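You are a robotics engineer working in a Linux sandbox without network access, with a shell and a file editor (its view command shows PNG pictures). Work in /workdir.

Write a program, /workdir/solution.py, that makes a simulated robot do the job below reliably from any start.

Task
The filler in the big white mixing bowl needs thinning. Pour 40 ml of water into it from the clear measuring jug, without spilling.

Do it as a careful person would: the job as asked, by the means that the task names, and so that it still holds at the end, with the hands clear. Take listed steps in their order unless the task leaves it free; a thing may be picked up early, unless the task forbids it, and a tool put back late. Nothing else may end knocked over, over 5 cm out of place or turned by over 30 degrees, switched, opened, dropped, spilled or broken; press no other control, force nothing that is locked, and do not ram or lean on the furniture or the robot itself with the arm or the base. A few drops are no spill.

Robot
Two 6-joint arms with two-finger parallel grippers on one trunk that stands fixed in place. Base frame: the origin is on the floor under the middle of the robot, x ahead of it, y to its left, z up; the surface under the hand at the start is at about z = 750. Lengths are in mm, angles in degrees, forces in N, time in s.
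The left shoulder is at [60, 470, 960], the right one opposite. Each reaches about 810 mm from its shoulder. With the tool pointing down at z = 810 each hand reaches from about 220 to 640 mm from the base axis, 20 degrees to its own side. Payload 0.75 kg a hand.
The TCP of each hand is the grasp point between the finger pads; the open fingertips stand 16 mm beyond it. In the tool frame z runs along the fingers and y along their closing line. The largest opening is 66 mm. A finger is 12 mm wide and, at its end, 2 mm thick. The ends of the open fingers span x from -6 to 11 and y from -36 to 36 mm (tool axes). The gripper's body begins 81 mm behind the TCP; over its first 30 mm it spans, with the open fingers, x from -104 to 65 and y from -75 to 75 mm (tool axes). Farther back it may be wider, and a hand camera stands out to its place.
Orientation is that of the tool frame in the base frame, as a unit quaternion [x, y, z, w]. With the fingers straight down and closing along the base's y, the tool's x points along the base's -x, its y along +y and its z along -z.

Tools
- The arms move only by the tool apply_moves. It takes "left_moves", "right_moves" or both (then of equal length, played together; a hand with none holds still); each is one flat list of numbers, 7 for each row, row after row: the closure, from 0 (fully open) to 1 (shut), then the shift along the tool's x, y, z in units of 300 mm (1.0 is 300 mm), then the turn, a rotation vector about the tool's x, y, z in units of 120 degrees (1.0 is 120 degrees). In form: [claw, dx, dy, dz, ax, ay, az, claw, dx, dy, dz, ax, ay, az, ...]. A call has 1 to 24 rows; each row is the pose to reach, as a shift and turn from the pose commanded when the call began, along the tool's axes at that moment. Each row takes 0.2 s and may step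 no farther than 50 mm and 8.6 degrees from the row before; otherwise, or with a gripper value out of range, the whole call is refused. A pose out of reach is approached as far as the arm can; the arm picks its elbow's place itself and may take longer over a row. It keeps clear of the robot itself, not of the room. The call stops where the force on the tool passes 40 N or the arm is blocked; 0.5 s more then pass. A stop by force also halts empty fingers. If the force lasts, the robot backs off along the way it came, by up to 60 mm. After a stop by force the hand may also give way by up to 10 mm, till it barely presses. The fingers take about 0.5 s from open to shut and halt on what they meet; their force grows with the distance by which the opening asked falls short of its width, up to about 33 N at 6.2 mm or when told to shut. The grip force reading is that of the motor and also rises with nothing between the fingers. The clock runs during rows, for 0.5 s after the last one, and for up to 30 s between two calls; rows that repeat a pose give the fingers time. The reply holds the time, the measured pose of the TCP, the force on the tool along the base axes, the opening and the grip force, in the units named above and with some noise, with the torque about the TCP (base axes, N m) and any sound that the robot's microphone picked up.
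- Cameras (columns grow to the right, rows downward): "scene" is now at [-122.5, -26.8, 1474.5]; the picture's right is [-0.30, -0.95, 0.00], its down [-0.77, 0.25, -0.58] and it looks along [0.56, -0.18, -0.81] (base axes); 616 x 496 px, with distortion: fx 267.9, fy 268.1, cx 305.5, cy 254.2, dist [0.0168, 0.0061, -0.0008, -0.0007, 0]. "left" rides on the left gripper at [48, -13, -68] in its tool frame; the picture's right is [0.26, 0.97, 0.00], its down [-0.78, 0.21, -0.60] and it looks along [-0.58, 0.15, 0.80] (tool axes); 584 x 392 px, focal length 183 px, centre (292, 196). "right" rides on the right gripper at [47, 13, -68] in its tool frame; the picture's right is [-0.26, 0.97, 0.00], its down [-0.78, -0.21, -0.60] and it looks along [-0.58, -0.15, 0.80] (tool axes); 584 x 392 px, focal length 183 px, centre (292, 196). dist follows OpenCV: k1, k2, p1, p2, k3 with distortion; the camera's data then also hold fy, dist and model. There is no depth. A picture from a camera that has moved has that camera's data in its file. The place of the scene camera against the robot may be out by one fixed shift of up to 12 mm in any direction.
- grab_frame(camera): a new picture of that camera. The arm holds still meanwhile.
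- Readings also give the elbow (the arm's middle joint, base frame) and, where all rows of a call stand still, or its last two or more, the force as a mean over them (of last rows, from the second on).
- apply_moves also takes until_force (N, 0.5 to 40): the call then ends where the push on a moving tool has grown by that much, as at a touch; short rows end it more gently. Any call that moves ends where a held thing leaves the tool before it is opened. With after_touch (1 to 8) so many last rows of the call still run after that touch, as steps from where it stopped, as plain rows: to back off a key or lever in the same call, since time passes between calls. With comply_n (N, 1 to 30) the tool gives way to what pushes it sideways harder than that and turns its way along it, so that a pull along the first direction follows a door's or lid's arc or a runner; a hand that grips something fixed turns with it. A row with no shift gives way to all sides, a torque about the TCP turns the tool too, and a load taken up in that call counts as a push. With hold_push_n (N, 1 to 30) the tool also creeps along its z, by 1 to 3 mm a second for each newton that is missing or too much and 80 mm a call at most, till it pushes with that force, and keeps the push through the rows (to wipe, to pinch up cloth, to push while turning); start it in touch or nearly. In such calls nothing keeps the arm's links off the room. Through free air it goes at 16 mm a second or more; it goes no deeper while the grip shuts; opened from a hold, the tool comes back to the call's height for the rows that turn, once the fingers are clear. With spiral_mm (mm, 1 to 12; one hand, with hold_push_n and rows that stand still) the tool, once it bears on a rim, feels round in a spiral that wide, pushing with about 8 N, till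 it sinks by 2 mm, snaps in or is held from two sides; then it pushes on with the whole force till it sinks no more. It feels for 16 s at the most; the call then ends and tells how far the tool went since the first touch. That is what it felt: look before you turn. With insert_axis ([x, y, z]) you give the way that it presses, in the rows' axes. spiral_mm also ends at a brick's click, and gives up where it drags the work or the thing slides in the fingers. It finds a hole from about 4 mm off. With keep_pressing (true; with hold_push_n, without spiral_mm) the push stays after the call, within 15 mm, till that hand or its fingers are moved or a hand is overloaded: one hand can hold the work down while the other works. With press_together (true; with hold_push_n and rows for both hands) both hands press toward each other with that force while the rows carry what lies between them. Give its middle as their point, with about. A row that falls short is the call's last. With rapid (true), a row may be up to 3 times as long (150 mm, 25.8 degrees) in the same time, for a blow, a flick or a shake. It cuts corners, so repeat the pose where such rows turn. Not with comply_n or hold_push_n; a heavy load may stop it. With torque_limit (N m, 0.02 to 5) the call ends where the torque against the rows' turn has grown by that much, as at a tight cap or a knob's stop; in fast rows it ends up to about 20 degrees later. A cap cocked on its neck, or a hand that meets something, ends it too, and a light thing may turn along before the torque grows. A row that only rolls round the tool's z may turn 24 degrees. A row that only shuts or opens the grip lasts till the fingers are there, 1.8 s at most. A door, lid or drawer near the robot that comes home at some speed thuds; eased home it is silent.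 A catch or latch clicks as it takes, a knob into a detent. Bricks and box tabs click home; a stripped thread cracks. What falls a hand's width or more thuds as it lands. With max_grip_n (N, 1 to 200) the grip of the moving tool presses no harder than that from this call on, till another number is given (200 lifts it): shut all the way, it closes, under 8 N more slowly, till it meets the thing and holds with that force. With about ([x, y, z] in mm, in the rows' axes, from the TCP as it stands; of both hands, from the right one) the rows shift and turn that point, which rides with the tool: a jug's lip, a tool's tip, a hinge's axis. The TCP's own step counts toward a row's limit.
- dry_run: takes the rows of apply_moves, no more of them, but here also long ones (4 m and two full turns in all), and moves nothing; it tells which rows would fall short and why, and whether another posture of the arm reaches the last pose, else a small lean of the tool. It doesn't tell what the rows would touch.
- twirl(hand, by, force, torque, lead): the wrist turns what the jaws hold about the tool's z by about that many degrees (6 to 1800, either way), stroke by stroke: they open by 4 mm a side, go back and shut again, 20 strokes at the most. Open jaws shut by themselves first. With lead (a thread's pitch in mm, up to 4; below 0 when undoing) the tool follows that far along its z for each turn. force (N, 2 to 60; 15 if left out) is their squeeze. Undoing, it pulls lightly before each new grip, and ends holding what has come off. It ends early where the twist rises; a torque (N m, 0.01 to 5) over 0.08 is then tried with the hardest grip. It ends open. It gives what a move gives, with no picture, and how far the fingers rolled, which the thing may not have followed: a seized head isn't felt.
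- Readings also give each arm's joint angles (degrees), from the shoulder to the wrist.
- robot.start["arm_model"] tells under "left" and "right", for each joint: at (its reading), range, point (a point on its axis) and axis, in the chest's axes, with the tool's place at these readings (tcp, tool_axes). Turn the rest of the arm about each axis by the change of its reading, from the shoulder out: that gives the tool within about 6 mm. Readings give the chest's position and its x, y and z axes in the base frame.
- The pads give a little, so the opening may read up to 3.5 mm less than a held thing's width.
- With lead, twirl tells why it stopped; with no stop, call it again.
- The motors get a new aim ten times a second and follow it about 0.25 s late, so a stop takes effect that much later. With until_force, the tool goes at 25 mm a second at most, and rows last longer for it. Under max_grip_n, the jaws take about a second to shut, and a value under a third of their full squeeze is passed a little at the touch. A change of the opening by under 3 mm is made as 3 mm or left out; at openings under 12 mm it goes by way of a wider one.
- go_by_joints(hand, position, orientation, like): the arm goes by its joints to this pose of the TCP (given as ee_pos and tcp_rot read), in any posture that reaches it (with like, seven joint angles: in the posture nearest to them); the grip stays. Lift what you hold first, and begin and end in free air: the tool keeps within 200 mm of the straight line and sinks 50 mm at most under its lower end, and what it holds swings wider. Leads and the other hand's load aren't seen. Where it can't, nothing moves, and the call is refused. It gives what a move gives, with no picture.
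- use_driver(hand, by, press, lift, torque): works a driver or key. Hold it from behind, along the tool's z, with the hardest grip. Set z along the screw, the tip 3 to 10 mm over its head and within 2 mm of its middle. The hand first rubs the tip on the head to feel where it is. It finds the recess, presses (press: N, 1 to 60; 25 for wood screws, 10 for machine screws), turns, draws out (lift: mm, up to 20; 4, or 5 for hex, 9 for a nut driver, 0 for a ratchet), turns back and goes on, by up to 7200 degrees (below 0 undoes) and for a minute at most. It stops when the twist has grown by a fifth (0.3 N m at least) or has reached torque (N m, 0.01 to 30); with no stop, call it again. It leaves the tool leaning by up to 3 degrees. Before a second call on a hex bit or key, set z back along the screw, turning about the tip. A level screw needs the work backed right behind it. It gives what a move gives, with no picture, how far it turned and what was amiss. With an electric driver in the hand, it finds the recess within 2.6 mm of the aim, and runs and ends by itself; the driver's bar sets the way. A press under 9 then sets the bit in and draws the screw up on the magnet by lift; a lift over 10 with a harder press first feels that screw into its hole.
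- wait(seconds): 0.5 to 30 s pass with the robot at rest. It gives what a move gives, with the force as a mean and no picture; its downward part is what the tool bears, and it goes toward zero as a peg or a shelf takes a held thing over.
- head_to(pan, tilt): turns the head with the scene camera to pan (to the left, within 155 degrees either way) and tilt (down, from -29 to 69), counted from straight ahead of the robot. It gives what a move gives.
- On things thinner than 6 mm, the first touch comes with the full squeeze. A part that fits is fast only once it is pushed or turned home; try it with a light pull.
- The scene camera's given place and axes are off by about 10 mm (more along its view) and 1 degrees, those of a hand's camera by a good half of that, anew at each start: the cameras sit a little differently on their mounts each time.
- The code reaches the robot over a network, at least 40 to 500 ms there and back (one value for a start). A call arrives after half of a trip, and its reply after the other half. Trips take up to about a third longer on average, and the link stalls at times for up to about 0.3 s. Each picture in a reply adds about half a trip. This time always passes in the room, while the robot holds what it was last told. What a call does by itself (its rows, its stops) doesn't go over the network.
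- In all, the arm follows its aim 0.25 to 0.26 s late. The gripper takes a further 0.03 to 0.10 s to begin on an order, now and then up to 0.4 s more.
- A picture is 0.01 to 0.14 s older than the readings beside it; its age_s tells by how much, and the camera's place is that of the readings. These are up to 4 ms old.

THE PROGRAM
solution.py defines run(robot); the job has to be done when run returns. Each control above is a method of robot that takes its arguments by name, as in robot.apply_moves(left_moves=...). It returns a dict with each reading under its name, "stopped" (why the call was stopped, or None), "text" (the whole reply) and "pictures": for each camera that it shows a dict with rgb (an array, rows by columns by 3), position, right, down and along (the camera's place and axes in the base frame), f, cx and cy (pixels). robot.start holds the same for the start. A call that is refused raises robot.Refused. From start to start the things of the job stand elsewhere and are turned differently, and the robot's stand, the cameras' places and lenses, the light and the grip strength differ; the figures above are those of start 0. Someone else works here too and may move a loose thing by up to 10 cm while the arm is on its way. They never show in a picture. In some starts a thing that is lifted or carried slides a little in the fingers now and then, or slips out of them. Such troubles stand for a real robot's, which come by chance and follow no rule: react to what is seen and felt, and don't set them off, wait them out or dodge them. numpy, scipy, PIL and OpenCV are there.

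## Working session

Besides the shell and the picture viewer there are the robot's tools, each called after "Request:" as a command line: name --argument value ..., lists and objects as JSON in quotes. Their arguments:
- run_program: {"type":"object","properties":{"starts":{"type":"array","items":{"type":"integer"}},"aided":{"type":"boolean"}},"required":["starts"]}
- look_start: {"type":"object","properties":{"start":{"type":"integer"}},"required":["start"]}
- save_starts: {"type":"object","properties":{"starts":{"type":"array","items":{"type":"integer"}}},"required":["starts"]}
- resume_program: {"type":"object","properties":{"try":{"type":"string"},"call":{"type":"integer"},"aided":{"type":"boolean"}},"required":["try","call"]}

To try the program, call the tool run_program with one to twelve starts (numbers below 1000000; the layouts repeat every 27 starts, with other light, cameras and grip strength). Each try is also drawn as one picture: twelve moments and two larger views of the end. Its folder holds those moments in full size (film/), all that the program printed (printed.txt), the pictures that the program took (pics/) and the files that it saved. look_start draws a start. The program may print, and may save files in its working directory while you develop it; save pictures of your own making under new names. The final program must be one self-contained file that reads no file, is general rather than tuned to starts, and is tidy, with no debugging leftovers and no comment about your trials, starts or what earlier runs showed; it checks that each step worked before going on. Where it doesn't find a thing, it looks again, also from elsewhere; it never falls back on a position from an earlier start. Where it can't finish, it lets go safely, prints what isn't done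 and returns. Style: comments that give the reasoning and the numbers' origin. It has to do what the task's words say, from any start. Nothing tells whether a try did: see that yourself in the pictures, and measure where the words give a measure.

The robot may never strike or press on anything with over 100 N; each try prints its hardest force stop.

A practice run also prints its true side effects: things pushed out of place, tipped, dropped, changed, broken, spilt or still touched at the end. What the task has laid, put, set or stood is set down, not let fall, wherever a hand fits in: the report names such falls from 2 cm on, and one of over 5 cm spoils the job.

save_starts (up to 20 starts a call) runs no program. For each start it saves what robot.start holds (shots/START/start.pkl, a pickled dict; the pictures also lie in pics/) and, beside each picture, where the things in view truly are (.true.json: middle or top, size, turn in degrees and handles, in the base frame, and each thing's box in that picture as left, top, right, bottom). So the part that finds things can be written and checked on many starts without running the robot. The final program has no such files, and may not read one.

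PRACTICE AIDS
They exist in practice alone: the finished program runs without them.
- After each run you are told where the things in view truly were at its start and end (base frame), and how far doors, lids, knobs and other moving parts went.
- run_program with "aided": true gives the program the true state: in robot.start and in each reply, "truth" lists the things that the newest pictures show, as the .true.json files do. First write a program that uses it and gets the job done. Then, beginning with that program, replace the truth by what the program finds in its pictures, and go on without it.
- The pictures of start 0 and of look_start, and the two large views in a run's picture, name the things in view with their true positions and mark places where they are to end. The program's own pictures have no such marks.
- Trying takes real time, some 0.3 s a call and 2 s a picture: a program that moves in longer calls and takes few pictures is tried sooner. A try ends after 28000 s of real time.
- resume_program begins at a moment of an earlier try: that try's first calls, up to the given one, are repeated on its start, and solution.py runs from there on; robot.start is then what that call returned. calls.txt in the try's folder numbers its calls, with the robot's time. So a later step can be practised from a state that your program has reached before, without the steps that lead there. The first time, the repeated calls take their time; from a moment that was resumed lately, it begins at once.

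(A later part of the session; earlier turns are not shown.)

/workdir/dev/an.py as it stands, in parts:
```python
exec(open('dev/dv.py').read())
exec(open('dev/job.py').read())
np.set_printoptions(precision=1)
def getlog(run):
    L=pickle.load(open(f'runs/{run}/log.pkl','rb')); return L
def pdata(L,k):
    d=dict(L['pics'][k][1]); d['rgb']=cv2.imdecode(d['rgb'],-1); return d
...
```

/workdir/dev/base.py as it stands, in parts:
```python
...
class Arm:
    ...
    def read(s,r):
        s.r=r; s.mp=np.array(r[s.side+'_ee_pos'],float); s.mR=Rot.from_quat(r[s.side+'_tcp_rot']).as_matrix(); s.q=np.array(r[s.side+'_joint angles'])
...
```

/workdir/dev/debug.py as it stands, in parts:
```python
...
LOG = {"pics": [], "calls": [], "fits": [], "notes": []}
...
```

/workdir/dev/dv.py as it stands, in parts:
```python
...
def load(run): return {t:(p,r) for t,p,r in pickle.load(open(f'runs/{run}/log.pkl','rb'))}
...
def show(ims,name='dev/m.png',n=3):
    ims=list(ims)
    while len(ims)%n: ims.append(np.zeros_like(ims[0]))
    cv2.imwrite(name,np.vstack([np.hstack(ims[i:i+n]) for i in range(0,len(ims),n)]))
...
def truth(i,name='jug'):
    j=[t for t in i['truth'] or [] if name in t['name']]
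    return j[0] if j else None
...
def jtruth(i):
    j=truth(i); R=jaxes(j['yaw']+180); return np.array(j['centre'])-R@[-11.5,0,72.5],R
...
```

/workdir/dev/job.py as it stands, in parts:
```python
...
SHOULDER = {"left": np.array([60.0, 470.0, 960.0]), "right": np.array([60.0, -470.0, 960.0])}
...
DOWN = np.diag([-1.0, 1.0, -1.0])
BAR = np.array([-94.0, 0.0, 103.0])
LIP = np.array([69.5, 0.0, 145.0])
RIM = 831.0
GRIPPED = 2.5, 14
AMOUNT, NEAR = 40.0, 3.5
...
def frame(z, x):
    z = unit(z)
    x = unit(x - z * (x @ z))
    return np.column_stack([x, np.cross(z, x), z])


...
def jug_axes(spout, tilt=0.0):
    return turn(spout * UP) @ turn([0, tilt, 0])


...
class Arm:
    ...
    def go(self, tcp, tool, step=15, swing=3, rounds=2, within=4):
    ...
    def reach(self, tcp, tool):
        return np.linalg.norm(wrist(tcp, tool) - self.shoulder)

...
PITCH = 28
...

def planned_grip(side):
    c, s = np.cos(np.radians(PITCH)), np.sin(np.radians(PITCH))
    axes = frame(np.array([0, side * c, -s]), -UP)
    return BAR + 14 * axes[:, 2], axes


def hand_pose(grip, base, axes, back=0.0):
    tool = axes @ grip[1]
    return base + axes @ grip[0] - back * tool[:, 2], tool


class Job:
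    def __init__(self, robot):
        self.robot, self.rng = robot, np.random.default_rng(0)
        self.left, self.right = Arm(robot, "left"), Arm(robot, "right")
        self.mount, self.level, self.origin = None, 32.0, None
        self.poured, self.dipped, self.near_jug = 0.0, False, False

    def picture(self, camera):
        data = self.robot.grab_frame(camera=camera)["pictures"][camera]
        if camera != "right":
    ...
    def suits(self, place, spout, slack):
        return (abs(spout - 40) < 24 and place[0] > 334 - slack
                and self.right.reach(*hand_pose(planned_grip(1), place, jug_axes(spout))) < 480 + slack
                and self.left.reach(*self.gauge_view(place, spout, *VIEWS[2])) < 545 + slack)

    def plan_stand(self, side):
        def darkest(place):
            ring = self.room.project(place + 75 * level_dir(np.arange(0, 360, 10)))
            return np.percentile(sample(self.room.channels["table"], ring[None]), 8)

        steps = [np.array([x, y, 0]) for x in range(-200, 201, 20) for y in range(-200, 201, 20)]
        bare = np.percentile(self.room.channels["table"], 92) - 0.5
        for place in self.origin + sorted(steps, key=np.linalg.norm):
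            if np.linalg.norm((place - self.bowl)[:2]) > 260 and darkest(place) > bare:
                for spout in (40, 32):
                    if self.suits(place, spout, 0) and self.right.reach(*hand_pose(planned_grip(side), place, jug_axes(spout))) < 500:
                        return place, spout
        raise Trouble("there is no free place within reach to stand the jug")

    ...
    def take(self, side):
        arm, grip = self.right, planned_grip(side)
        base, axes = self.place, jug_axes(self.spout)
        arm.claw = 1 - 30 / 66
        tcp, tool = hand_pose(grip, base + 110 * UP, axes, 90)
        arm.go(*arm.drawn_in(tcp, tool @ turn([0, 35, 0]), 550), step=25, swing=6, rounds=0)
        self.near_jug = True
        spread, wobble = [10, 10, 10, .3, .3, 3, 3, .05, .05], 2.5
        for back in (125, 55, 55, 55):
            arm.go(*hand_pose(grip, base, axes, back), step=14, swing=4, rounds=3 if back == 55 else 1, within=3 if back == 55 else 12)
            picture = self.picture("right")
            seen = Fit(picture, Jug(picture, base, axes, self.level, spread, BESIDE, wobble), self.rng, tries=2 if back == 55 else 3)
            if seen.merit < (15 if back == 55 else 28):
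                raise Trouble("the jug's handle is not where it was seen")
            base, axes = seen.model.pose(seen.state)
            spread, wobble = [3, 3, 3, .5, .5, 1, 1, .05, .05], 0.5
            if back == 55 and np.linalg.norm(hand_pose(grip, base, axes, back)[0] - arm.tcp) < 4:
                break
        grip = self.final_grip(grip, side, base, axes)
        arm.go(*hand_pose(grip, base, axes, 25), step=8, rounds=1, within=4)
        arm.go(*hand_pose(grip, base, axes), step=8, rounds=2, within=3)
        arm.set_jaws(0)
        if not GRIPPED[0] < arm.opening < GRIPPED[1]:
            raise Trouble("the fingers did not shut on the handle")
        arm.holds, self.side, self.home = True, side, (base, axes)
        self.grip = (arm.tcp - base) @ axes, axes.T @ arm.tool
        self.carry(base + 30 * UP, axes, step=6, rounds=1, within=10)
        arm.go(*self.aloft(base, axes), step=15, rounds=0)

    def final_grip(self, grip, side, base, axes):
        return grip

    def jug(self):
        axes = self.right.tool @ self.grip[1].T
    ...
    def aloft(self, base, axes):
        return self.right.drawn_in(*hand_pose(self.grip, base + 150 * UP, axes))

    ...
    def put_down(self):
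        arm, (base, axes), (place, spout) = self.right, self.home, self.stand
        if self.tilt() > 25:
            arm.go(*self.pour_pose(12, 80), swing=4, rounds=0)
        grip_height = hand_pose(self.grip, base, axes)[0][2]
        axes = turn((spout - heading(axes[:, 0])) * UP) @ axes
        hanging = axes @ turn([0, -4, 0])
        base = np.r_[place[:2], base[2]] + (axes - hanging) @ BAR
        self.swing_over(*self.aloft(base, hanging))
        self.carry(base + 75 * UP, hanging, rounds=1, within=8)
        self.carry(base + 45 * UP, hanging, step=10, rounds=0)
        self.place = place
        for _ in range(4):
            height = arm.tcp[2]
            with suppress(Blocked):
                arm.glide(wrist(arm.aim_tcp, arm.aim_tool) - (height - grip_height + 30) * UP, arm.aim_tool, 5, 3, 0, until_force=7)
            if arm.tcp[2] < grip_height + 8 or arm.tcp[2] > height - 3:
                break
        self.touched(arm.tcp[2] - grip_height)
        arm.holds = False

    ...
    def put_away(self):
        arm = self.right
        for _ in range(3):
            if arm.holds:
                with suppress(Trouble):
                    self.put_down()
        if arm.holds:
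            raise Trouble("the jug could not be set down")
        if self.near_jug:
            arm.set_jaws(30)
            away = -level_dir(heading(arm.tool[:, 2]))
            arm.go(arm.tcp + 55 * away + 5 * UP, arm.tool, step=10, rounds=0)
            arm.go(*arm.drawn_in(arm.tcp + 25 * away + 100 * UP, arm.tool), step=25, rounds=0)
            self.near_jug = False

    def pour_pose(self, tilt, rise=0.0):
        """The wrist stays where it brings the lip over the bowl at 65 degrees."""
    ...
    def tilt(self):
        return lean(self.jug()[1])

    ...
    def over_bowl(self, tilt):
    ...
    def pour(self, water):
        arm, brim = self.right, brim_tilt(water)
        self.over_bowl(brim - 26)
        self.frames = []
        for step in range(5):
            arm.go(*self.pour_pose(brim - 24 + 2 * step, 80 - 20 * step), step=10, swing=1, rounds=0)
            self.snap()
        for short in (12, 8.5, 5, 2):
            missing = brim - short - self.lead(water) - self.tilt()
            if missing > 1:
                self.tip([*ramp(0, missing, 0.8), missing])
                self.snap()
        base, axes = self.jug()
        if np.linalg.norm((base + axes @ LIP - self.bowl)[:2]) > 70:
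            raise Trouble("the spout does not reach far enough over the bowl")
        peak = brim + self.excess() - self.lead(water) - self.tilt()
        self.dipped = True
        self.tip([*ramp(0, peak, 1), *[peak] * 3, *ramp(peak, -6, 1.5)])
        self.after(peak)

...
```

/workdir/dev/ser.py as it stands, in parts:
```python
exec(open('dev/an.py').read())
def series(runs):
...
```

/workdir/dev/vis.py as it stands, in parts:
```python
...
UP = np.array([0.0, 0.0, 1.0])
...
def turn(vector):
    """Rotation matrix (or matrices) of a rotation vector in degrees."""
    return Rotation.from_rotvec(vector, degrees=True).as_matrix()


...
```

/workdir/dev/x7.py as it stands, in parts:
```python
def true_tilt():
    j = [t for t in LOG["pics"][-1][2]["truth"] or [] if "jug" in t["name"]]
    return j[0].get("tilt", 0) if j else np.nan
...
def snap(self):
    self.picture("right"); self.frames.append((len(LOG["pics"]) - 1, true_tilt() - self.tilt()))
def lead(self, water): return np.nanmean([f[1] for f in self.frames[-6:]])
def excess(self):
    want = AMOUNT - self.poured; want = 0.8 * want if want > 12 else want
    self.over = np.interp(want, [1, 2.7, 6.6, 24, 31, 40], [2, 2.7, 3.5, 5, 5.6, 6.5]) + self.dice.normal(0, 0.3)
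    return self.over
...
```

View /workdir/dev/m.png

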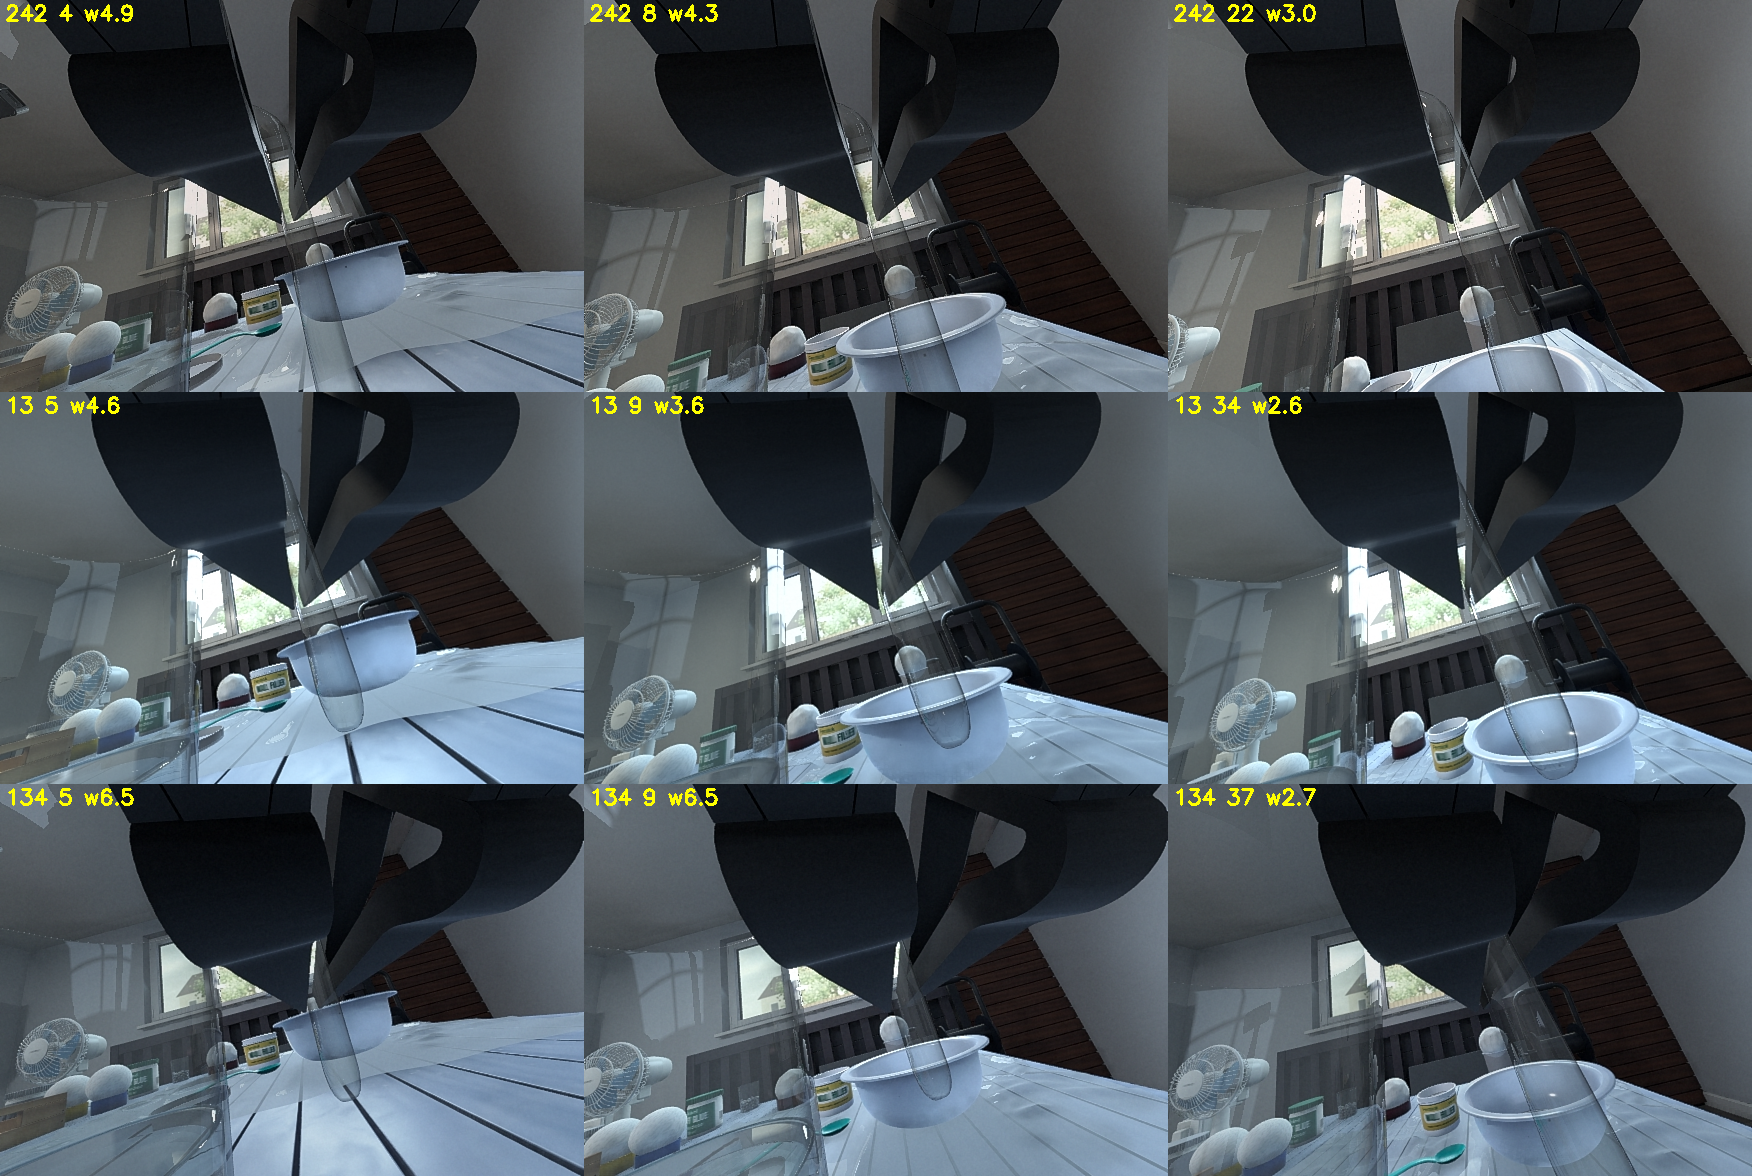

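```bash
cd /workdir; cat dev/ser.py dev/tip2.py dev/tip.py dev/dv.py; cat > dev/t8.py <<'EOF'
exec(open('dev/an.py').read())
ims=[]
for r in ('220','237','231'):
    L=getlog('027_start'+r); d=[a for c,p,a in L['notes'] if a[0]=='dip'][0]
    ks=[f[0] for f in d[4]]
    for k in (ks[2],ks[-2],ks[-1]):
        ims.append(cv2.putText(cv2.cvtColor(pdata(L,k)['rgb'],cv2.COLOR_RGB2BGR)[::-1,::-1].copy(),f"{r} {k} t{truth(L['pics'][k][2])['tilt']}",(5,20),0,.7,(0,255,255),2))
show(ims,n=3)
EOF
python dev/t8.py | cut -c1-700
```

```text
exec(open('dev/an.py').read())
def series(runs):
    out=[]
    for run in runs:
        L=getlog(run); mount=[f for f in L['fits'] if f['kind']=='Fingers'][0]['state']
        for c,p,a in L['notes']:
            if a[0]!='dip': continue
            g=[b for cc,pp,b in L['notes'] if b[0]=='grip' and pp<=p][-1]
            V=[b[1] for cc,pp,b in L['notes'] if b[0]=='level' and pp<=p][-1]
            ks=[k for k in range(a[5],a[6]) if L['pics'][k][0]=='right']
            fr=[]
            for k in ks:
                i=L['pics'][k][2]; P,R=tool(i); axes=R@g[4].T; base=P-axes@g[3]
                fr.append(dict(data=pdata(L,k),base=base,axes=axes,tcp=P,tool=R,true=truth(i)['tilt'] if truth(i) else np.nan,read=lean(axes),truth=truth(i)))
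            out.append(dict(name=f'{run[-3:]}:{a[5]}',frames=fr,mount=mount,V=V,hand_place=g[3],hand_axes=g[4]))
    return out
exec(open('dev/ser.py').read())
R0,K,FL=47.84,10.03/145,3.67
CUES["red"]=("red",0.05,True)
class Steady(Picture):
    def __init__(s,pictures,base,axes):
        last=pictures[-1]
        s.eye,s.axes=(last.eye-base)@axes,last.axes@axes
        s.focal,s.centre,s.dist=last.focal,last.centre,last.dist
        s.rgb=np.median([p.rgb for p in pictures],0).astype(np.uint8)
        ink=[p.channels["red"]+INK*(cv2.morphologyEx(p.channels["light"],cv2.MORPH_CLOSE,np.ones((7,7)))-p.channels["light"]) for p in pictures]
        s.channels={"red":np.median(ink,0)}
        s.channels.update({k:last.channels[k] for k in("light","table","blue")})
        s.maps={cue:np.median([p.slope(cue) for p in pictures],0) for cue in ("line","tint")}
        s.maps["bright"]=s.maps["line"]; s.maps["blue"]=s.maps["tint"]
INK=0.5
class Held(Jug):
    def outline(s,picture,state):
        o=Jug.outline(s,picture,state)
        o.add("floor2",level_dir(np.linspace(20,100,17))*SH["rb"]+SH["floor"]*UP,"line",0.7)
        uv=picture.project(s.place(state[None],o,o.points))[0]
        keep=(o.points[:,2]<128)&~((o.parts=="handle")&(o.points[:,2]>90))&~((o.parts=="side")&(o.points[:,0]>0))&~((o.parts=="side")&(o.points[:,2]>105))
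        for k in ('points','runs','cues','parts','weights'): setattr(o,k,getattr(o,k)[keep])
        return o
LOOKS=[("side","line",1.5),("handle","line",1),("ticks","red",1.5),("figures","red",1)]

_j=object.__new__(Job); _j.plan_grip(1); HA,HP=_j.hand_axes,_j.hand_place
def held_model(pic,s):
    m=Held(pic,np.zeros(3),np.eye(3),30,[1,3,5,.1,.1,.1,.1,.1,.1],LOOKS)
    lever=np.zeros((9,3)); lever[:3]=np.cross(np.eye(3),PIVOT-BAR).T*np.radians(1); lever[3:6]=np.eye(3)
    z=HA[:,2]; m.prior[:3,:3]+=np.outer(z,z)*8**2; m.prior+=lever@np.diag([6,3,5])**2@lever.T
    return m
def nominal(f):
    axes=f['tool']@HA.T; return f['tcp']-axes@HP,axes
def prep(s,n=None):
    fr=s['frames'][:n]; pics=[calibrated(f['data'],s['mount']) for f in fr]
    return fr,pics,Steady(pics,*nominal(fr[-1]))
if __name__=='__main__':
    S=series(['019_start119','019_start110','019_start112']); ims=[]; rng=np.random.default_rng(0)
    for s in S:
        print(s['hand_place']-HP,turn_vector(s['hand_axes']@HA.T),s['mount'],{k:v for k,v in s['frames'][0]['data'].items() if k in('f','cx','cy','dist')})
        for n in (5,None):
            fr,pics,st=prep(s,n); m=held_model(st,s); t0=time.time(); f=Fit(st,m,rng,tries=6)
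            print(s['name'],n,(f.state-m.expected)[:6],np.sqrt(np.diag(f.spread))[:6],round(f.merit),f.parts,round(time.time()-t0,1))
        if any(s is S[k] for k in (0,3,4)):
            g=np.hypot(*st.maps['line'].transpose(2,0,1)); ims.append(draw(st,m,f.state,size=620,box=(170,130,140),text=s['name']))
            st.rgb=np.dstack([np.clip(g*5000,0,255).astype(np.uint8)]*3); ims.append(draw(st,m,f.state,size=620,box=(170,130,140),text=s['name']))
    show(ims[::2]+ims[1::2],n=3)
exec(open('dev/an.py').read())
R0,K,FL=47.84,10.03/145,3.67
def held(front,tilt):
    z=np.linspace(FL,145,150); r=R0+K*z
    c=np.clip(((z-front[...,None])/np.tan(np.radians(tilt))[...,None]+R0+K*front[...,None])/r,-1,1)
    return (r*r*(np.arccos(c)-c*np.sqrt(1-c*c))).mean(-1)*(145-FL)/1000
from scipy.interpolate import RectBivariateSpline
_t=np.arange(30,80,2.); _v=np.arange(60,400,20.); _f=np.arange(20,260,2.)
FRONT=RectBivariateSpline(_t,_v,[np.interp(_v,held(_f,np.full(len(_f),t)),_f) for t in _t])
def waterline(states,u,chord):
    t=np.tan(np.radians(states[:,7:8])); front=FRONT.ev(states[:,7],states[:,6])[:,None]
    level=front-t*(R0+K*front); rf=R0+K*FL
    edge=np.arccos(np.clip((FL-level)/(t*rf),-.99,.99))
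    a=u*edge; z=(level+t*R0*np.cos(a))/(1-t*K*np.cos(a)); r=R0+K*z-INSET
    x=np.where(chord,rf*np.cos(edge),r*np.cos(a)); y=np.where(chord,u*rf*np.sin(edge),r*np.sin(a)); z=np.where(chord,FL,z)
    c,s=np.cos(np.radians(states[:,8:9])),np.sin(np.radians(states[:,8:9]))
    return np.stack([c*x-s*y,s*x+c*y,z],-1)
INSET=0.6
class Tipped(Jug):
    def __init__(s,picture,base,axes,V,tilt,spread,looks,water,roll=0):
        Jug.__init__(s,picture,base,axes,V,spread,looks); s.expected[7]=tilt; s.expected[8]=roll; s.water=water
        lever=np.zeros((9,3)); lever[:3]=np.cross(np.eye(3),s.expected[:3]-(base+axes@BAR)).T*np.radians(1); lever[3:6]=np.eye(3)
        s.lever=lever
    def outline(s,picture,state):
        o=Jug.outline(s,picture,np.r_[state[:6],30,0,0])
        front=FRONT.ev(state[7],state[6]); t=np.tan(np.radians(state[7]))
        dry=(o.points[:,2]>front-t*(R0+K*front-o.points[:,0])+3)
        for k in ('points','runs','cues','parts','weights'): setattr(o,k,getattr(o,k)[dry])
        for part,cue,w in s.water:
            u={'wet1':np.linspace(0.3,1,25),'wet0':np.linspace(-.3,.3,21),'wet2':np.linspace(1,-1,17)}[part]
            o.add(part,np.c_[u,0*u,0*u],cue,w)
        return o
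    def place(s,states,outline,points):
        wet=np.char.startswith(outline.parts,'wet')
        local=np.repeat(points[None],len(states),0)
        local[:,wet]=waterline(states,points[wet,0],outline.parts[wet]=='wet2')
        return (local-PIVOT)@(turn(states[:,3:6])@s.axes).transpose(0,2,1)+states[:,None,:3]
VS={('017_start1'):[256,252,250],'017_start17':[237.9,210.7,180.1,138.9,118.3]}
def cases():
    out=[]
    for run,ks in (('017_start1',[(12,256),(13,256),(21,252),(22,252),(30,250),(31,250)]),('017_start17',[(12,238),(13,238),(21,211),(22,211),(30,180),(31,180),(40,139),(49,118)]),
                   ('018_start4',[(11,191),(24,157),(36,139)]),('018_start21',[(11,195)]),('018_start35',[(11,196),(25,195),(37,195)])):
        L=getlog(run); mount=[f for f in L['fits'] if f['kind']=='Fingers'][0]['state']
        for k,V in ks:
            g=[a for c,p,a in L['notes'] if a[0]=='grip' and p<=k][-1]; i=L['pics'][k][2]; P,R=tool(i)
            axes=R@g[4].T; base=P-axes@g[3]
            out.append(dict(name=f'{run[-7:]}:{k}',data=pdata(L,k),mount=mount,base=base,axes=axes,V=V,true=truth(i)['tilt'],read=lean(axes),tool=R))
    return out
LOOKS=[("side","dark",1),("side","line",.5),("handle","dark",.7),("handle","line",.7),("ticks","red",1),("figures","red",1),("base","dark",.3),("rim2","line",.3)]
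WATER=[("wet0","line",1),("wet0","blue",.7),("wet1","line",1),("wet1","blue",.7),("wet2","line",.7)]
def model(c,pic):
    m=Tipped(pic,c['base'],c['axes'],c['V'],c['read']+2,[3,3,3,.1,.1,.1,4,3,5],LOOKS,WATER)
    z=c['tool'][:,2]; m.prior[:3,:3]+=np.outer(z,z)*10**2; m.prior+=4**2*m.lever@m.lever.T
    return m
if __name__=='__main__':
    rng=np.random.default_rng(0); ims=[]
    for c in cases():
        pic=calibrated(c['data'],c['mount']); m=model(c,pic); t0=time.time(); f=Fit(pic,m,rng,tries=3)
        print(c['name'],'read %.1f true %d fit %.1f'%(c['read'],c['true'],f.state[7]),(f.state-m.expected),round(f.merit),round(time.time()-t0,1))
        ims.append(draw(pic,m,f.state,size=480,box=(150,180,180),text=c['name']))
    show(ims[::2][:12],n=4)
import pickle,sys,time,json,glob
exec(open('dev/vis.py').read())
np.set_printoptions(precision=2, suppress=True, linewidth=170)
from scipy.optimize import least_squares
def load(run): return {t:(p,r) for t,p,r in pickle.load(open(f'runs/{run}/log.pkl','rb'))}
S6=[f'006_start{s}' for s in (1,2,4,7,11,14,15,18,21,23,25,26)]
def tool(i,side='right'): return np.array(i[side+'_ee_pos'],float),Rotation.from_quat(i[side+'_tcp_rot']).as_matrix()
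def show(ims,name='dev/m.png',n=3):
    ims=list(ims)
    while len(ims)%n: ims.append(np.zeros_like(ims[0]))
    cv2.imwrite(name,np.vstack([np.hstack(ims[i:i+n]) for i in range(0,len(ims),n)]))
COL={'bright':(0,0,255),'finger':(0,255,255),'dark':(0,255,255),'line':(0,255,0),'blue':(255,0,255),'tint':(0,128,255),'red':(255,255,0)}
def draw(pic,model,state,size=480,box=None,flip=True,enh=False,text='',dots=True):
    o=model.outline(pic,state); uv,n=normals(pic,model,state,o); H,W=pic.rgb.shape[:2]
    if box is None:
        a=uv[(uv[:,0]>0)&(uv[:,0]<W)&(uv[:,1]>0)&(uv[:,1]<H)]
        if len(a)<2: a=np.array([[0,0],[W,H]])
        c=(a.min(0)+a.max(0))/2; h=(a.max(0)-a.min(0)).max()/2+8
    else: c=np.array(box[:2]); h=box[2]
    s=size/(2*h)*(-1 if flip else 1); M=np.array([[s,0,size/2-s*c[0]],[0,s,size/2-s*c[1]]])
    im=cv2.warpAffine(cv2.cvtColor(pic.rgb,cv2.COLOR_RGB2BGR),M,(size,size),flags=cv2.INTER_CUBIC)
    if enh: im=np.clip(128+2.5*(im.astype(np.float32)-cv2.GaussianBlur(im,(0,0),25)),0,255).astype(np.uint8)
    for q,cue in zip(uv@M[:,:2].T+M[:,2],o.cues):
        if dots and np.abs(q).max()<5000: cv2.circle(im,(int(q[0]*16),int(q[1]*16)),20,COL[cue],-1,cv2.LINE_AA,4)
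    cv2.putText(im,text,(4,16),0,0.55,(0,0,255),2)
    return im
def truth(i,name='jug'):
    j=[t for t in i['truth'] or [] if name in t['name']]
    return j[0] if j else None
def jaxes(spout,tilt=0): return turn(UP*spout)@turn([0,tilt,0])
def jtruth(i):
    j=truth(i); R=jaxes(j['yaw']+180); return np.array(j['centre'])-R@[-11.5,0,72.5],R
def mount(p,i,rng):
    pic=Picture(p); m=Fingers(pic,*tool(i),i['right_gripper_width'])
    return refine(pic,m,search(pic,m,m.expected,m.prior,rng,blurs=(8,8,6,6,4,4,3,3,2,2,1.3,1.3)),(3,2,1,1))[0]
```

View /workdir/dev/m.png

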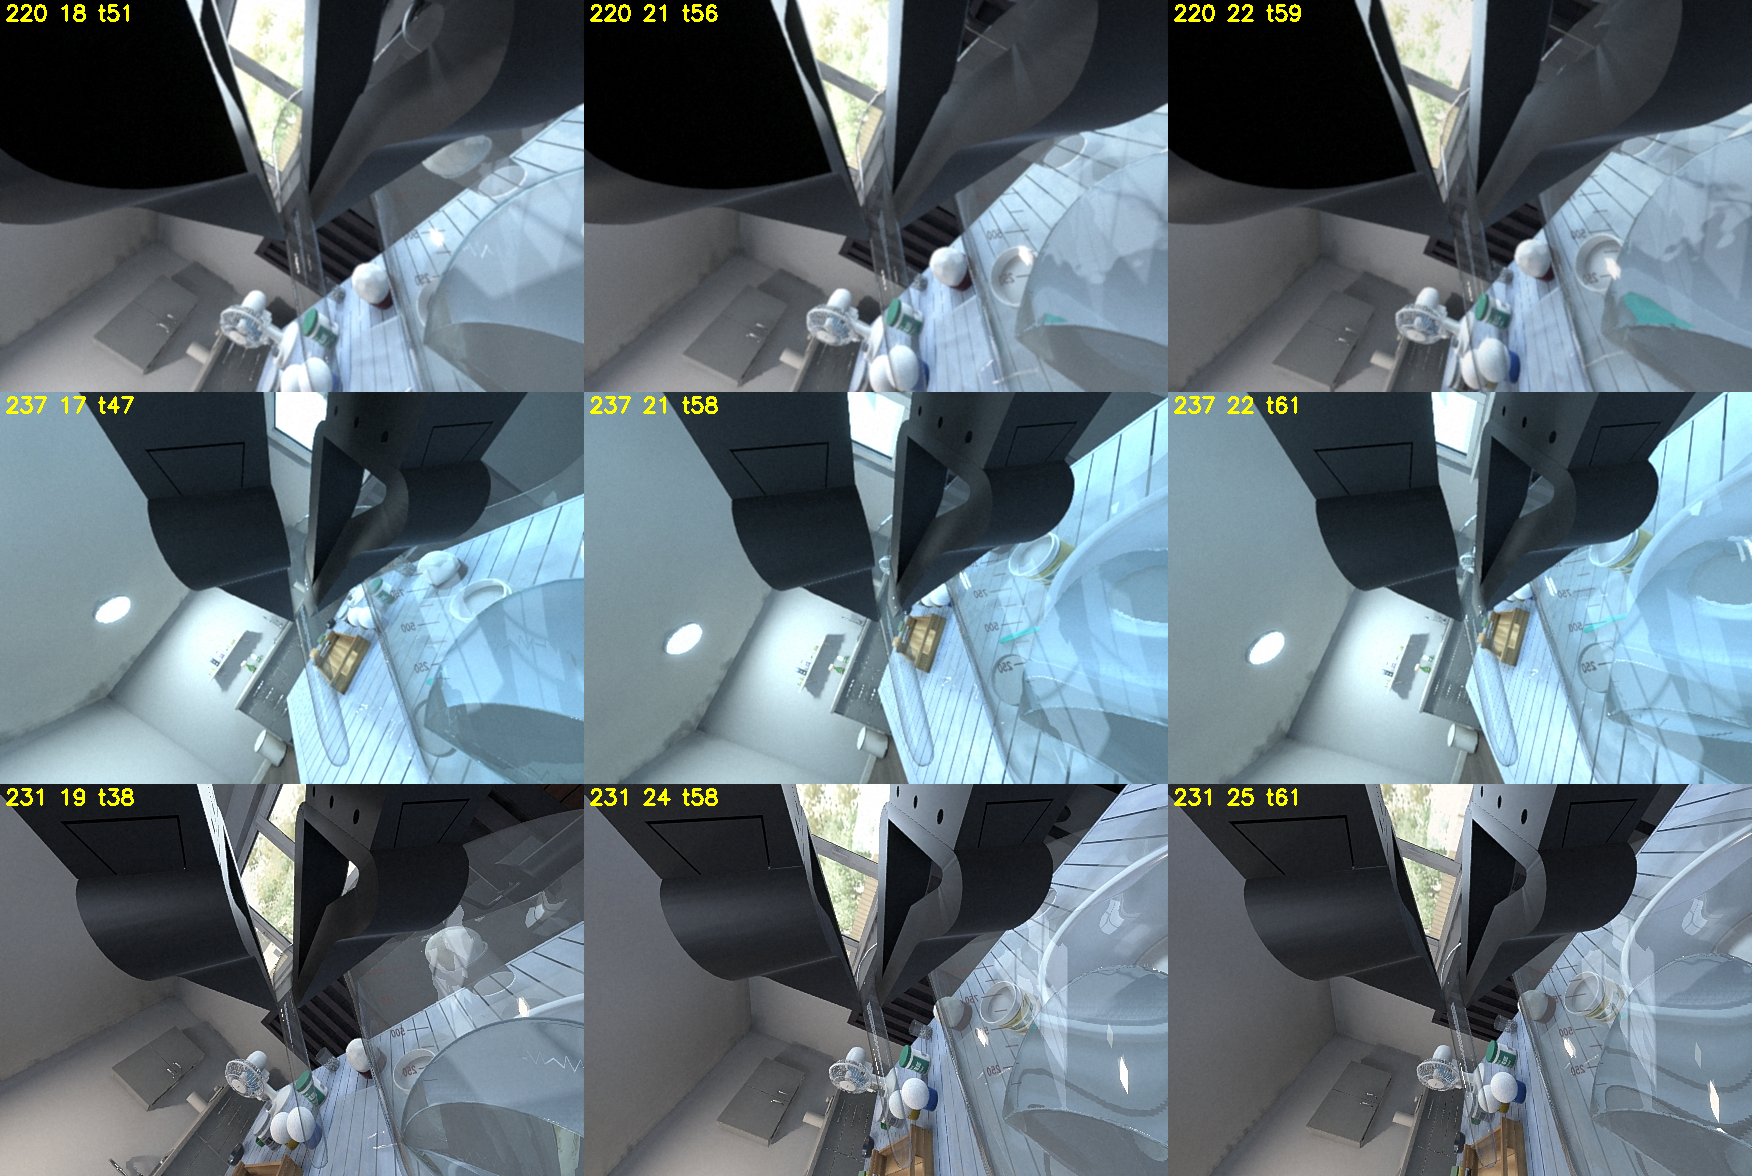

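```bash
cd /workdir; cat dev/paths.py | head -40; cat > dev/t8.py <<'EOF'
exec(open('dev/an.py').read())
for s in range(27):
    T=json.load(open(glob.glob(f'shots/{s}/pics/*scene.true.json')[0])); T=T if isinstance(T,list) else T.get('things',T)
    j=[t for t in T if 'jug' in t['name']]
    if not j: print(s,'-'); continue
    base,axes=jtruth(dict(truth=j)); side=1 if axes[:, 1] @ (base + axes @ BAR - SHOULDER['right']) > 0 else -1
    tcp,tl=hand_pose(planned_grip(side),base,axes)
    print(s,base[:2].round(),j[0]['yaw'],side,round((tcp+tl@[68,13,-80])[0]),end=' | ' if s%3!=2 else '\n')
class R: start=pickle.load(open('shots/0/start.pkl','rb'))
job=Job(R)
for spout in (40,32):
  for x in range(330,441,20):
    print(spout,x,[y for y in range(-300,200,10) if job.suits(np.array([x,y,750.]),spout,0)][::1][:1],[y for y in range(-300,200,10) if job.suits(np.array([x,y,750.]),spout,0)][-1:],
      [y for y in range(-300,200,10) if job.suits(np.array([x,y,750.]),spout,0) and job.right.reach(*hand_pose(planned_grip(-1),np.array([x,y,750.]),jug_axes(spout)))<500][-1:],end=' | ')
  print()
EOF
python dev/t8.py | cut -c1-700
```

```text
import sys,json,glob,types,numpy as np
sys.path.insert(0,'/workdir'); import solution as S, pickle
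from scipy.spatial.transform import Rotation as R
B={}; exec(open('dev/base.py').read(),B)
class Robot:
    def __init__(s,n):
        s.start=pickle.load(open(f'shots/{n}/start.pkl','rb')); s.r={k:v for k,v in s.start.items() if k!='pictures'}; s.tr={'left':[],'right':[]}; s.tag='turn'
    def apply_moves(s,**k):
        for side in('left','right'):
            if side+'_moves' in k:
                Q=R.from_quat(s.r[side+'_tcp_rot']); p=np.array(s.r[side+'_ee_pos'])
                rows=np.reshape(k[side+'_moves'],(-1,7)); d=np.diff(np.vstack([np.zeros(7),rows]),axis=0)
                assert len(rows)<=24 and np.linalg.norm(d[:,1:4],axis=1).max()*300<=50 and np.linalg.norm(d[:,4:],axis=1).max()*120<=8.6,(np.linalg.norm(d[:,1:4],axis=1).max()*300,np.linalg.norm(d[:,4:],axis=1).max()*120)
                if 'until_force' in k: rows=rows[:-6]
                for row in rows:
                    P=p+Q.apply(row[1:4]*300); q=Q*R.from_rotvec(row[4:]*120,degrees=True); sol=B['ik'](side,P,q.as_matrix()); s.tr[side].append((s.tag,sol[0] if sol else np.full(6,np.nan),P,q.as_matrix()))
                s.r[side+'_ee_pos']=P; s.r[side+'_tcp_rot']=q.as_quat(); s.r[side+'_gripper_width']=max(66*(1-row[0]),8); s.r['time']+=len(rows)*.2+.75
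        return dict(s.r,stopped=None)
    def wait(s,seconds): return dict(s.r,stopped=None)
    def head_to(s,**k): pass
class F:
    def __init__(s,pic,model,*a,**k): s.model=model; s.state=model.expected; s.merit=99
S.Fit=F; S.Job.spot_bowl=lambda job,*a:types.SimpleNamespace(state=job.bowl,merit=99); S.Job.picture=lambda s,c: types.SimpleNamespace(eye=np.zeros(3))
S.Job.snap=lambda s:None; S.Job.lead=lambda s,w:2.; S.Job.after=lambda s,p:None; S.Job.touched=lambda s,h:None; S.Job.excess=lambda s:5
def hover(job,place,bs):
    for b in bs: job.right.look_from(*job.right.viewpoint(np.r_[place[:2],820],b,55,290))
for n in range(27):
    T={}
    for f in glob.glob(f'shots/{n}/pics/*.true.json'):
        d=json.load(open(f)); d=d if isinstance(d,list) else d.get('things',d)
        for t in d: T[t['name']]=t
    j=T['measuring jug']; base=np.array(j['centre'])-11.5*S.level_dir(j['yaw']); base[2]=750
    r=Robot(n); job=S.Job(r); job.bowl=np.r_[T['plastic mixing bowl']['centre'][:2],831]; a=job.right
    job.room=S.Picture(r.start['pictures']['scene'],3); job.room=types.SimpleNamespace(project=lambda p:p[:,:2]*0,channels={"table":np.zeros((9,9),np.float32)})
    job.left.park(); a.park(); hover(job,base,(200,240,280) if len(sys.argv)>1 else (200,)); job.origin=job.place=base; job.spout=S.wrapped(j['yaw']+180); ax=S.jug_axes(job.spout)
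    ok=job.suits(base,job.spout,45); side=1 if ax[:, 1] @ (base + ax @ S.BAR - a.shoulder) > 0 else -1
    job.handle(side); place,spout=job.stand; hover(job,place,(285,245,205) if len(sys.argv)>1 else (285,)); job.place,job.spout=place,spout; t1=r.r['time']
    r.tag='gauge'; w=job.gauge(); r.tag='pour'; job.handle(1,lambda:job.pour(w)); hover(job,place,(285,)); t2=r.r['time']; job.finish()
    out=''
    for sd,tag in (('right','turn'),('left','gauge'),('right','pour')):
0 [327. -62.] 95.0 1 228 | 1 [314. -41.] 109.0 1 194 | 2 [308. -71.] -75.0 -1 242
3 [318. -48.] -70.0 -1 261 | 4 [ 322. -170.] 117.0 1 193 | 5 [324. -12.] -76.0 -1 256
6 [ 327. -177.] 107.0 1 210 | 7 [343.  88.] -96.0 -1 245 | 8 [376. -20.] 107.0 1 259
9 [318. -60.] -69.0 -1 263 | 10 [312. -73.] 100.0 1 205 | 11 [380.   1.] -176.0 1 280
12 [330.   6.] -94.0 -1 234 | 13 [362. -68.] -76.0 -1 294 | 14 [306. -79.] -3.0 -1 382
15 [ 424. -142.] 82.0 1 350 | 16 [ 322. -104.] -73.0 -1 259 | 17 [302.   1.] 89.0 1 213
18 [298. -80.] -96.0 -1 200 | 19 [ 338. -187.] 93.0 1 242 | 20 [341. -46.] -99.0 -1 239
21 [459.  70.] 135.0 1 320 | 22 [393. -92.] 94.0 1 295 | 23 [ 396. -133.] -94.0 -1 300
24 [ 374. -106.] 93.0 1 278 | 25 [ 392. -169.] 85.0 1 311 | 26 [302.  50.] -82.0 -1 224
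40 330 [] [] [] | 40 350 [-200] [70] [-50] | 40 370 [-180] [50] [-60] | 40 390 [-170] [20] [-60] | 40 410 [-150] [0] [-70] | 40 430 [-130] [-30] [-80] | 
32 330 [] [] [] | 32 350 [-170] [90] [-80] | 32 370 [-160] [70] [-90] | 32 390 [-140] [50] [-90] | 32 410 [-120] [30] [-100] | 32 430 [-100] [10] [] | 
```

```bash
cd /workdir; cp dev/job.py dev/job_027.py; python - <<'EOF'
s=open('dev/job.py').read()
def rep(a,b,n=1):
    global s
    assert s.count(a)==n,(a,s.count(a)); s=s.replace(a,b)
rep("BAR = np.array([-94.0, 0.0, 103.0])","BAR = np.array([-94.0, 0.0, 76.0])\nHIGHER = 26.0\nPLATFORM = 180.0")
rep("GRIPPED = 2.5, 14","GRIPPED = 1, 14")
rep('''def planned_grip(side):
    c, s = np.cos(np.radians(PITCH)), np.sin(np.radians(PITCH))
    axes = frame(np.array([0, side * c, -s]), -UP)
    return BAR + 14 * axes[:, 2], axes
''','''def planned_grip(side, higher=0.0):
    c, s = np.cos(np.radians(PITCH)), np.sin(np.radians(PITCH))
    axes = frame(np.array([0, side * c, -s]), -UP)
    return BAR + higher * UP + 14 * axes[:, 2], axes
''')
rep('''class Job:
''','''def platform_gap(side, base, axes):
    tcp, tool = hand_pose(planned_grip(side), base, axes)
    return (tcp + tool @ [68, 13, -80])[0] - PLATFORM


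class Job:
''')
rep('''                    if self.suits(place, spout, 0) and self.right.reach(*hand_pose(planned_grip(side), place, jug_axes(spout))) < 500:
''','''                    axes = jug_axes(spout)
                    if self.suits(place, spout, 0) and self.right.reach(*hand_pose(planned_grip(side), place, axes)) < 500 and platform_gap(side, place, axes) > 55:
''')
rep("arm, grip = self.right, planned_grip(side)","arm, grip = self.right, planned_grip(side, HIGHER)")
rep('''        grip = self.final_grip(grip, side, base, axes)
        arm.go(*hand_pose(grip, base, axes, 25), step=8, rounds=1, within=4)
        arm.go(*hand_pose(grip, base, axes), step=8, rounds=2, within=3)
''','''        arm.go(*hand_pose(grip, base, axes, 25), step=8, rounds=1, within=4)
        arm.go(*hand_pose(grip, base, axes), step=8, rounds=2, within=3)
        if platform_gap(side, self.place, jug_axes(self.spout)) > 26:
            arm.go(*hand_pose(planned_grip(side), base, axes), step=8, rounds=2, within=3)
''')
rep('''    def final_grip(self, grip, side, base, axes):
        return grip

''','')
rep("hanging = axes @ turn([0, -4, 0])","hanging = axes @ turn([0, -5, 0])")
rep("arm.tcp + 25 * away + 100 * UP","arm.tcp + 10 * away + 125 * UP")
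rep("base + 150 * UP, axes))","base + 170 * UP, axes))")
rep('''        self.over_bowl(brim - 26)
        self.frames = []
        for step in range(5):
            arm.go(*self.pour_pose(brim - 24 + 2 * step, 80 - 20 * step), step=10, swing=1, rounds=0)
''','''        self.over_bowl(brim - 29)
        self.frames = []
        for step in range(5):
            arm.go(*self.pour_pose(brim - 27 + 2 * step, 80 - 20 * step), step=10, swing=1, rounds=0)
''')
open('dev/job.py','w').write(s)
s=open('dev/x7.py').read()
rep("[2, 2.7, 3.5, 5, 5.6, 6.5]) + self.dice.normal(0, 0.3)","[2, 2.7, 3.5, 5, 5.6, 6.5]) - 0.5 + self.dice.normal(0, 0.3)")
rep("self.frames.append((len(LOG[\"pics\"]) - 1, true_tilt() - self.tilt()))","self.frames.append((len(LOG[\"pics\"]) - 1, true_tilt() - self.tilt(), self.right.opening))")
rep("def lead(self, water): return np.nanmean([f[1] for f in self.frames[-6:]])","def lead(self, water): return np.nanmean([f[1] for f in self.frames[-6:] if abs(f[2] - self.frames[-1][2]) < 0.25])")
open('dev/x7.py','w').write(s)
EOF
cat dev/vis.py dev/job.py dev/debug.py dev/x7.py > solution.py; python dev/paths.py 2>&1 | cut -c1-220 | tail -30
```

```text
water 214.4 at 67
12 -1 0 [330.   6.] [ 370. -154.] 40 clr 30 12  turn 79<j4<109 j5<81 40<j6<107 j7<156 gauge 69<j4<104 j5<54 24<j6<91 j7<88 pour 67<j4<117 j5<89 34<j6<100 j7<151 53 88
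water 214.4 at 67
13 -1 0 [362. -68.] [362. -68.] 40 clr 30 12  turn 68<j4<142 j5<123 38<j6<115 j7<158 gauge 92<j4<110 j5<65 21<j6<91 j7<102 pour 67<j4<111 j5<90 34<j6<100 j7<150 53 89
water 214.4 at 74
14 -1 0 [306. -79.] [366. -79.] 40 clr 30 12  turn 72<j4<122 j5<104 13<j6<114 j7<149 gauge 89<j4<109 j5<63 21<j6<91 j7<100 pour 76<j4<116 j5<96 31<j6<100 j7<153 60 89
water 214.4 at 67
15 1 0 [ 424. -142.] [ 404. -142.] 40 clr 30 47  turn 65<j4<110 j5<78 13<j6<106 j7<153 gauge 64<j4<103 j5<52 28<j6<91 j7<88 pour 51<j4<110 j5<86 39<j6<100 j7<153 53 89
water 214.4 at 66
16 -1 0 [ 322. -104.] [ 362. -104.] 40 clr 30 12  turn 80<j4<153 j5<130 37<j6<112 j7<167 gauge 84<j4<108 j5<61 21<j6<91 j7<96 pour 76<j4<120 j5<96 31<j6<100 j7<156 52 89
water 214.4 at 68
17 1 0 [302.   1.] [342.   1.] 40 clr 30 12  turn 48<j4<108 j5<76 13<j6<100 j7<145 gauge 102<j4<124 j5<76 20<j6<91 j7<112 pour 67<j4<105 j5<89 34<j6<100 j7<145 54 88
water 214.4 at 64
18 -1 0 [298. -80.] [358. -80.] 40 clr 30 12  turn 69<j4<128 j5<81 48<j6<118 j7<149 gauge 91<j4<110 j5<64 20<j6<91 j7<100 pour 68<j4<117 j5<93 33<j6<100 j7<154 50 88
water 214.4 at 66
19 1 0 [ 338. -187.] [ 338. -187.] 40 clr 30 12  turn 80<j4<128 j5<90 13<j6<103 j7<163 gauge 65<j4<105 j5<50 24<j6<91 j7<82 pour 76<j4<128 j5<96 31<j6<100 j7<163 52 89
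water 214.4 at 66
20 -1 0 [341. -46.] [361. -66.] 40 clr 30 12  turn 67<j4<116 j5<81 48<j6<116 j7<148 gauge 93<j4<111 j5<65 21<j6<91 j7<102 pour 68<j4<112 j5<93 33<j6<100 j7<150 52 89
water 214.4 at 65
21 1 0 [459.  70.] [399.  30.] 32 clr 30 37  turn 52<j4<102 j5<110 14<j6<96 j7<137 gauge 96<j4<118 j5<65 37<j6<91 j7<116 pour 52<j4<96 j5<87 36<j6<100 j7<137 51 88
water 214.4 at 67
22 1 0 [393. -92.] [393. -92.] 40 clr 30 35  turn 67<j4<107 j5<82 14<j6<102 j7<149 gauge 80<j4<106 j5<59 24<j6<91 j7<97 pour 59<j4<107 j5<87 36<j6<100 j7<149 53 89
water 214.4 at 66
23 -1 0 [ 396. -133.] [ 396. -133.] 40 clr 30 35  turn 78<j4<138 j5<107 42<j6<106 j7<157 gauge 69<j4<104 j5<54 26<j6<91 j7<90 pour 59<j4<111 j5<87 36<j6<100 j7<153 52 88
water 214.4 at 66
24 1 0 [ 374. -106.] [ 374. -106.] 40 clr 30 12  turn 73<j4<113 j5<82 13<j6<95 j7<153 gauge 81<j4<106 j5<59 23<j6<91 j7<95 pour 67<j4<113 j5<90 34<j6<100 j7<153 52 89
water 214.4 at 67
25 1 0 [ 392. -169.] [ 392. -169.] 40 clr 30 14  turn 80<j4<115 j5<83 13<j6<100 j7<156 gauge 59<j4<103 j5<50 28<j6<91 j7<84 pour 67<j4<115 j5<87 34<j6<100 j7<156 53 89
water 214.4 at 67
26 -1 0 [302.  50.] [362. -70.] 40 clr 30 12  turn 68<j4<111 j5<88 47<j6<115 j7<149 gauge 92<j4<110 j5<65 21<j6<91 j7<102 pour 67<j4<109 j5<89 34<j6<100 j7<144 53 88
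```

```bash
cd /workdir; python dev/paths.py 2>&1 | grep -v water | cut -c1-190 | head -12
```

```text
0 1 0 [327. -62.] [347. -62.] 40 clr 30 12  turn 64<j4<113 j5<77 13<j6<95 j7<151 gauge 96<j4<112 j5<67 19<j6<91 j7<103 pour 67<j4<113 j5<89 34<j6<100 j7<151 52 88
1 1 0 [314. -41.] [354. -41.] 40 clr 30 12  turn 73<j4<109 j5<84 14<j6<106 j7<145 gauge 99<j4<115 j5<69 20<j6<91 j7<106 pour 68<j4<109 j5<93 33<j6<100 j7<148 51 89
2 -1 0 [308. -71.] [368. -71.] 40 clr 30 12  turn 69<j4<145 j5<118 44<j6<115 j7<161 gauge 91<j4<109 j5<64 21<j6<91 j7<101 pour 76<j4<114 j5<96 31<j6<100 j7<152 53 89
3 -1 0 [318. -48.] [358. -68.] 40 clr 30 12  turn 68<j4<144 j5<124 38<j6<116 j7<160 gauge 93<j4<111 j5<65 20<j6<91 j7<102 pour 68<j4<113 j5<93 33<j6<100 j7<151 54 89
4 1 0 [ 322. -170.] [ 342. -170.] 40 clr 30 12  turn 80<j4<140 j5<114 12<j6<100 j7<158 gauge 70<j4<105 j5<53 23<j6<91 j7<85 pour 76<j4<126 j5<96 31<j6<100 j7<161 49 89
5 -1 0 [324. -12.] [364. -72.] 40 clr 30 12  turn 69<j4<131 j5<108 46<j6<115 j7<150 gauge 91<j4<110 j5<64 21<j6<91 j7<101 pour 67<j4<109 j5<89 34<j6<100 j7<146 53 88
6 1 0 [ 327. -177.] [ 347. -177.] 40 clr 30 12  turn 80<j4<131 j5<104 12<j6<98 j7<162 gauge 67<j4<105 j5<51 24<j6<91 j7<84 pour 68<j4<125 j5<93 33<j6<100 j7<161 52 88
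7 -1 0 [343.  88.] [363. -72.] 40 clr 30 12  turn 59<j4<104 j5<72 47<j6<115 j7<149 gauge 91<j4<110 j5<64 21<j6<91 j7<101 pour 67<j4<109 j5<89 34<j6<100 j7<144 53 88
8 1 0 [376. -20.] [376. -20.] 40 clr 30 35  turn 61<j4<105 j5<84 14<j6<95 j7<144 gauge 99<j4<116 j5<68 23<j6<91 j7<108 pour 59<j4<101 j5<87 36<j6<100 j7<143 52 88
9 -1 0 [318. -60.] [358. -60.] 40 clr 30 12  turn 65<j4<147 j5<129 36<j6<117 j7<162 gauge 95<j4<111 j5<66 20<j6<91 j7<103 pour 68<j4<115 j5<93 33<j6<100 j7<152 53 88
10 1 0 [312. -73.] [352. -73.] 40 clr 30 12  turn 75<j4<114 j5<80 13<j6<103 j7<148 gauge 93<j4<111 j5<65 20<j6<91 j7<101 pour 68<j4<114 j5<93 33<j6<100 j7<152 51 89
11 1 0 [380.   1.] [380.   1.] 40 clr 30 35  turn 57<j4<129 j5<117 37<j6<99 j7<148 gauge 101<j4<119 j5<70 25<j6<91 j7<111 pour 57<j4<96 j5<87 36<j6<100 j7<141 50 88
```

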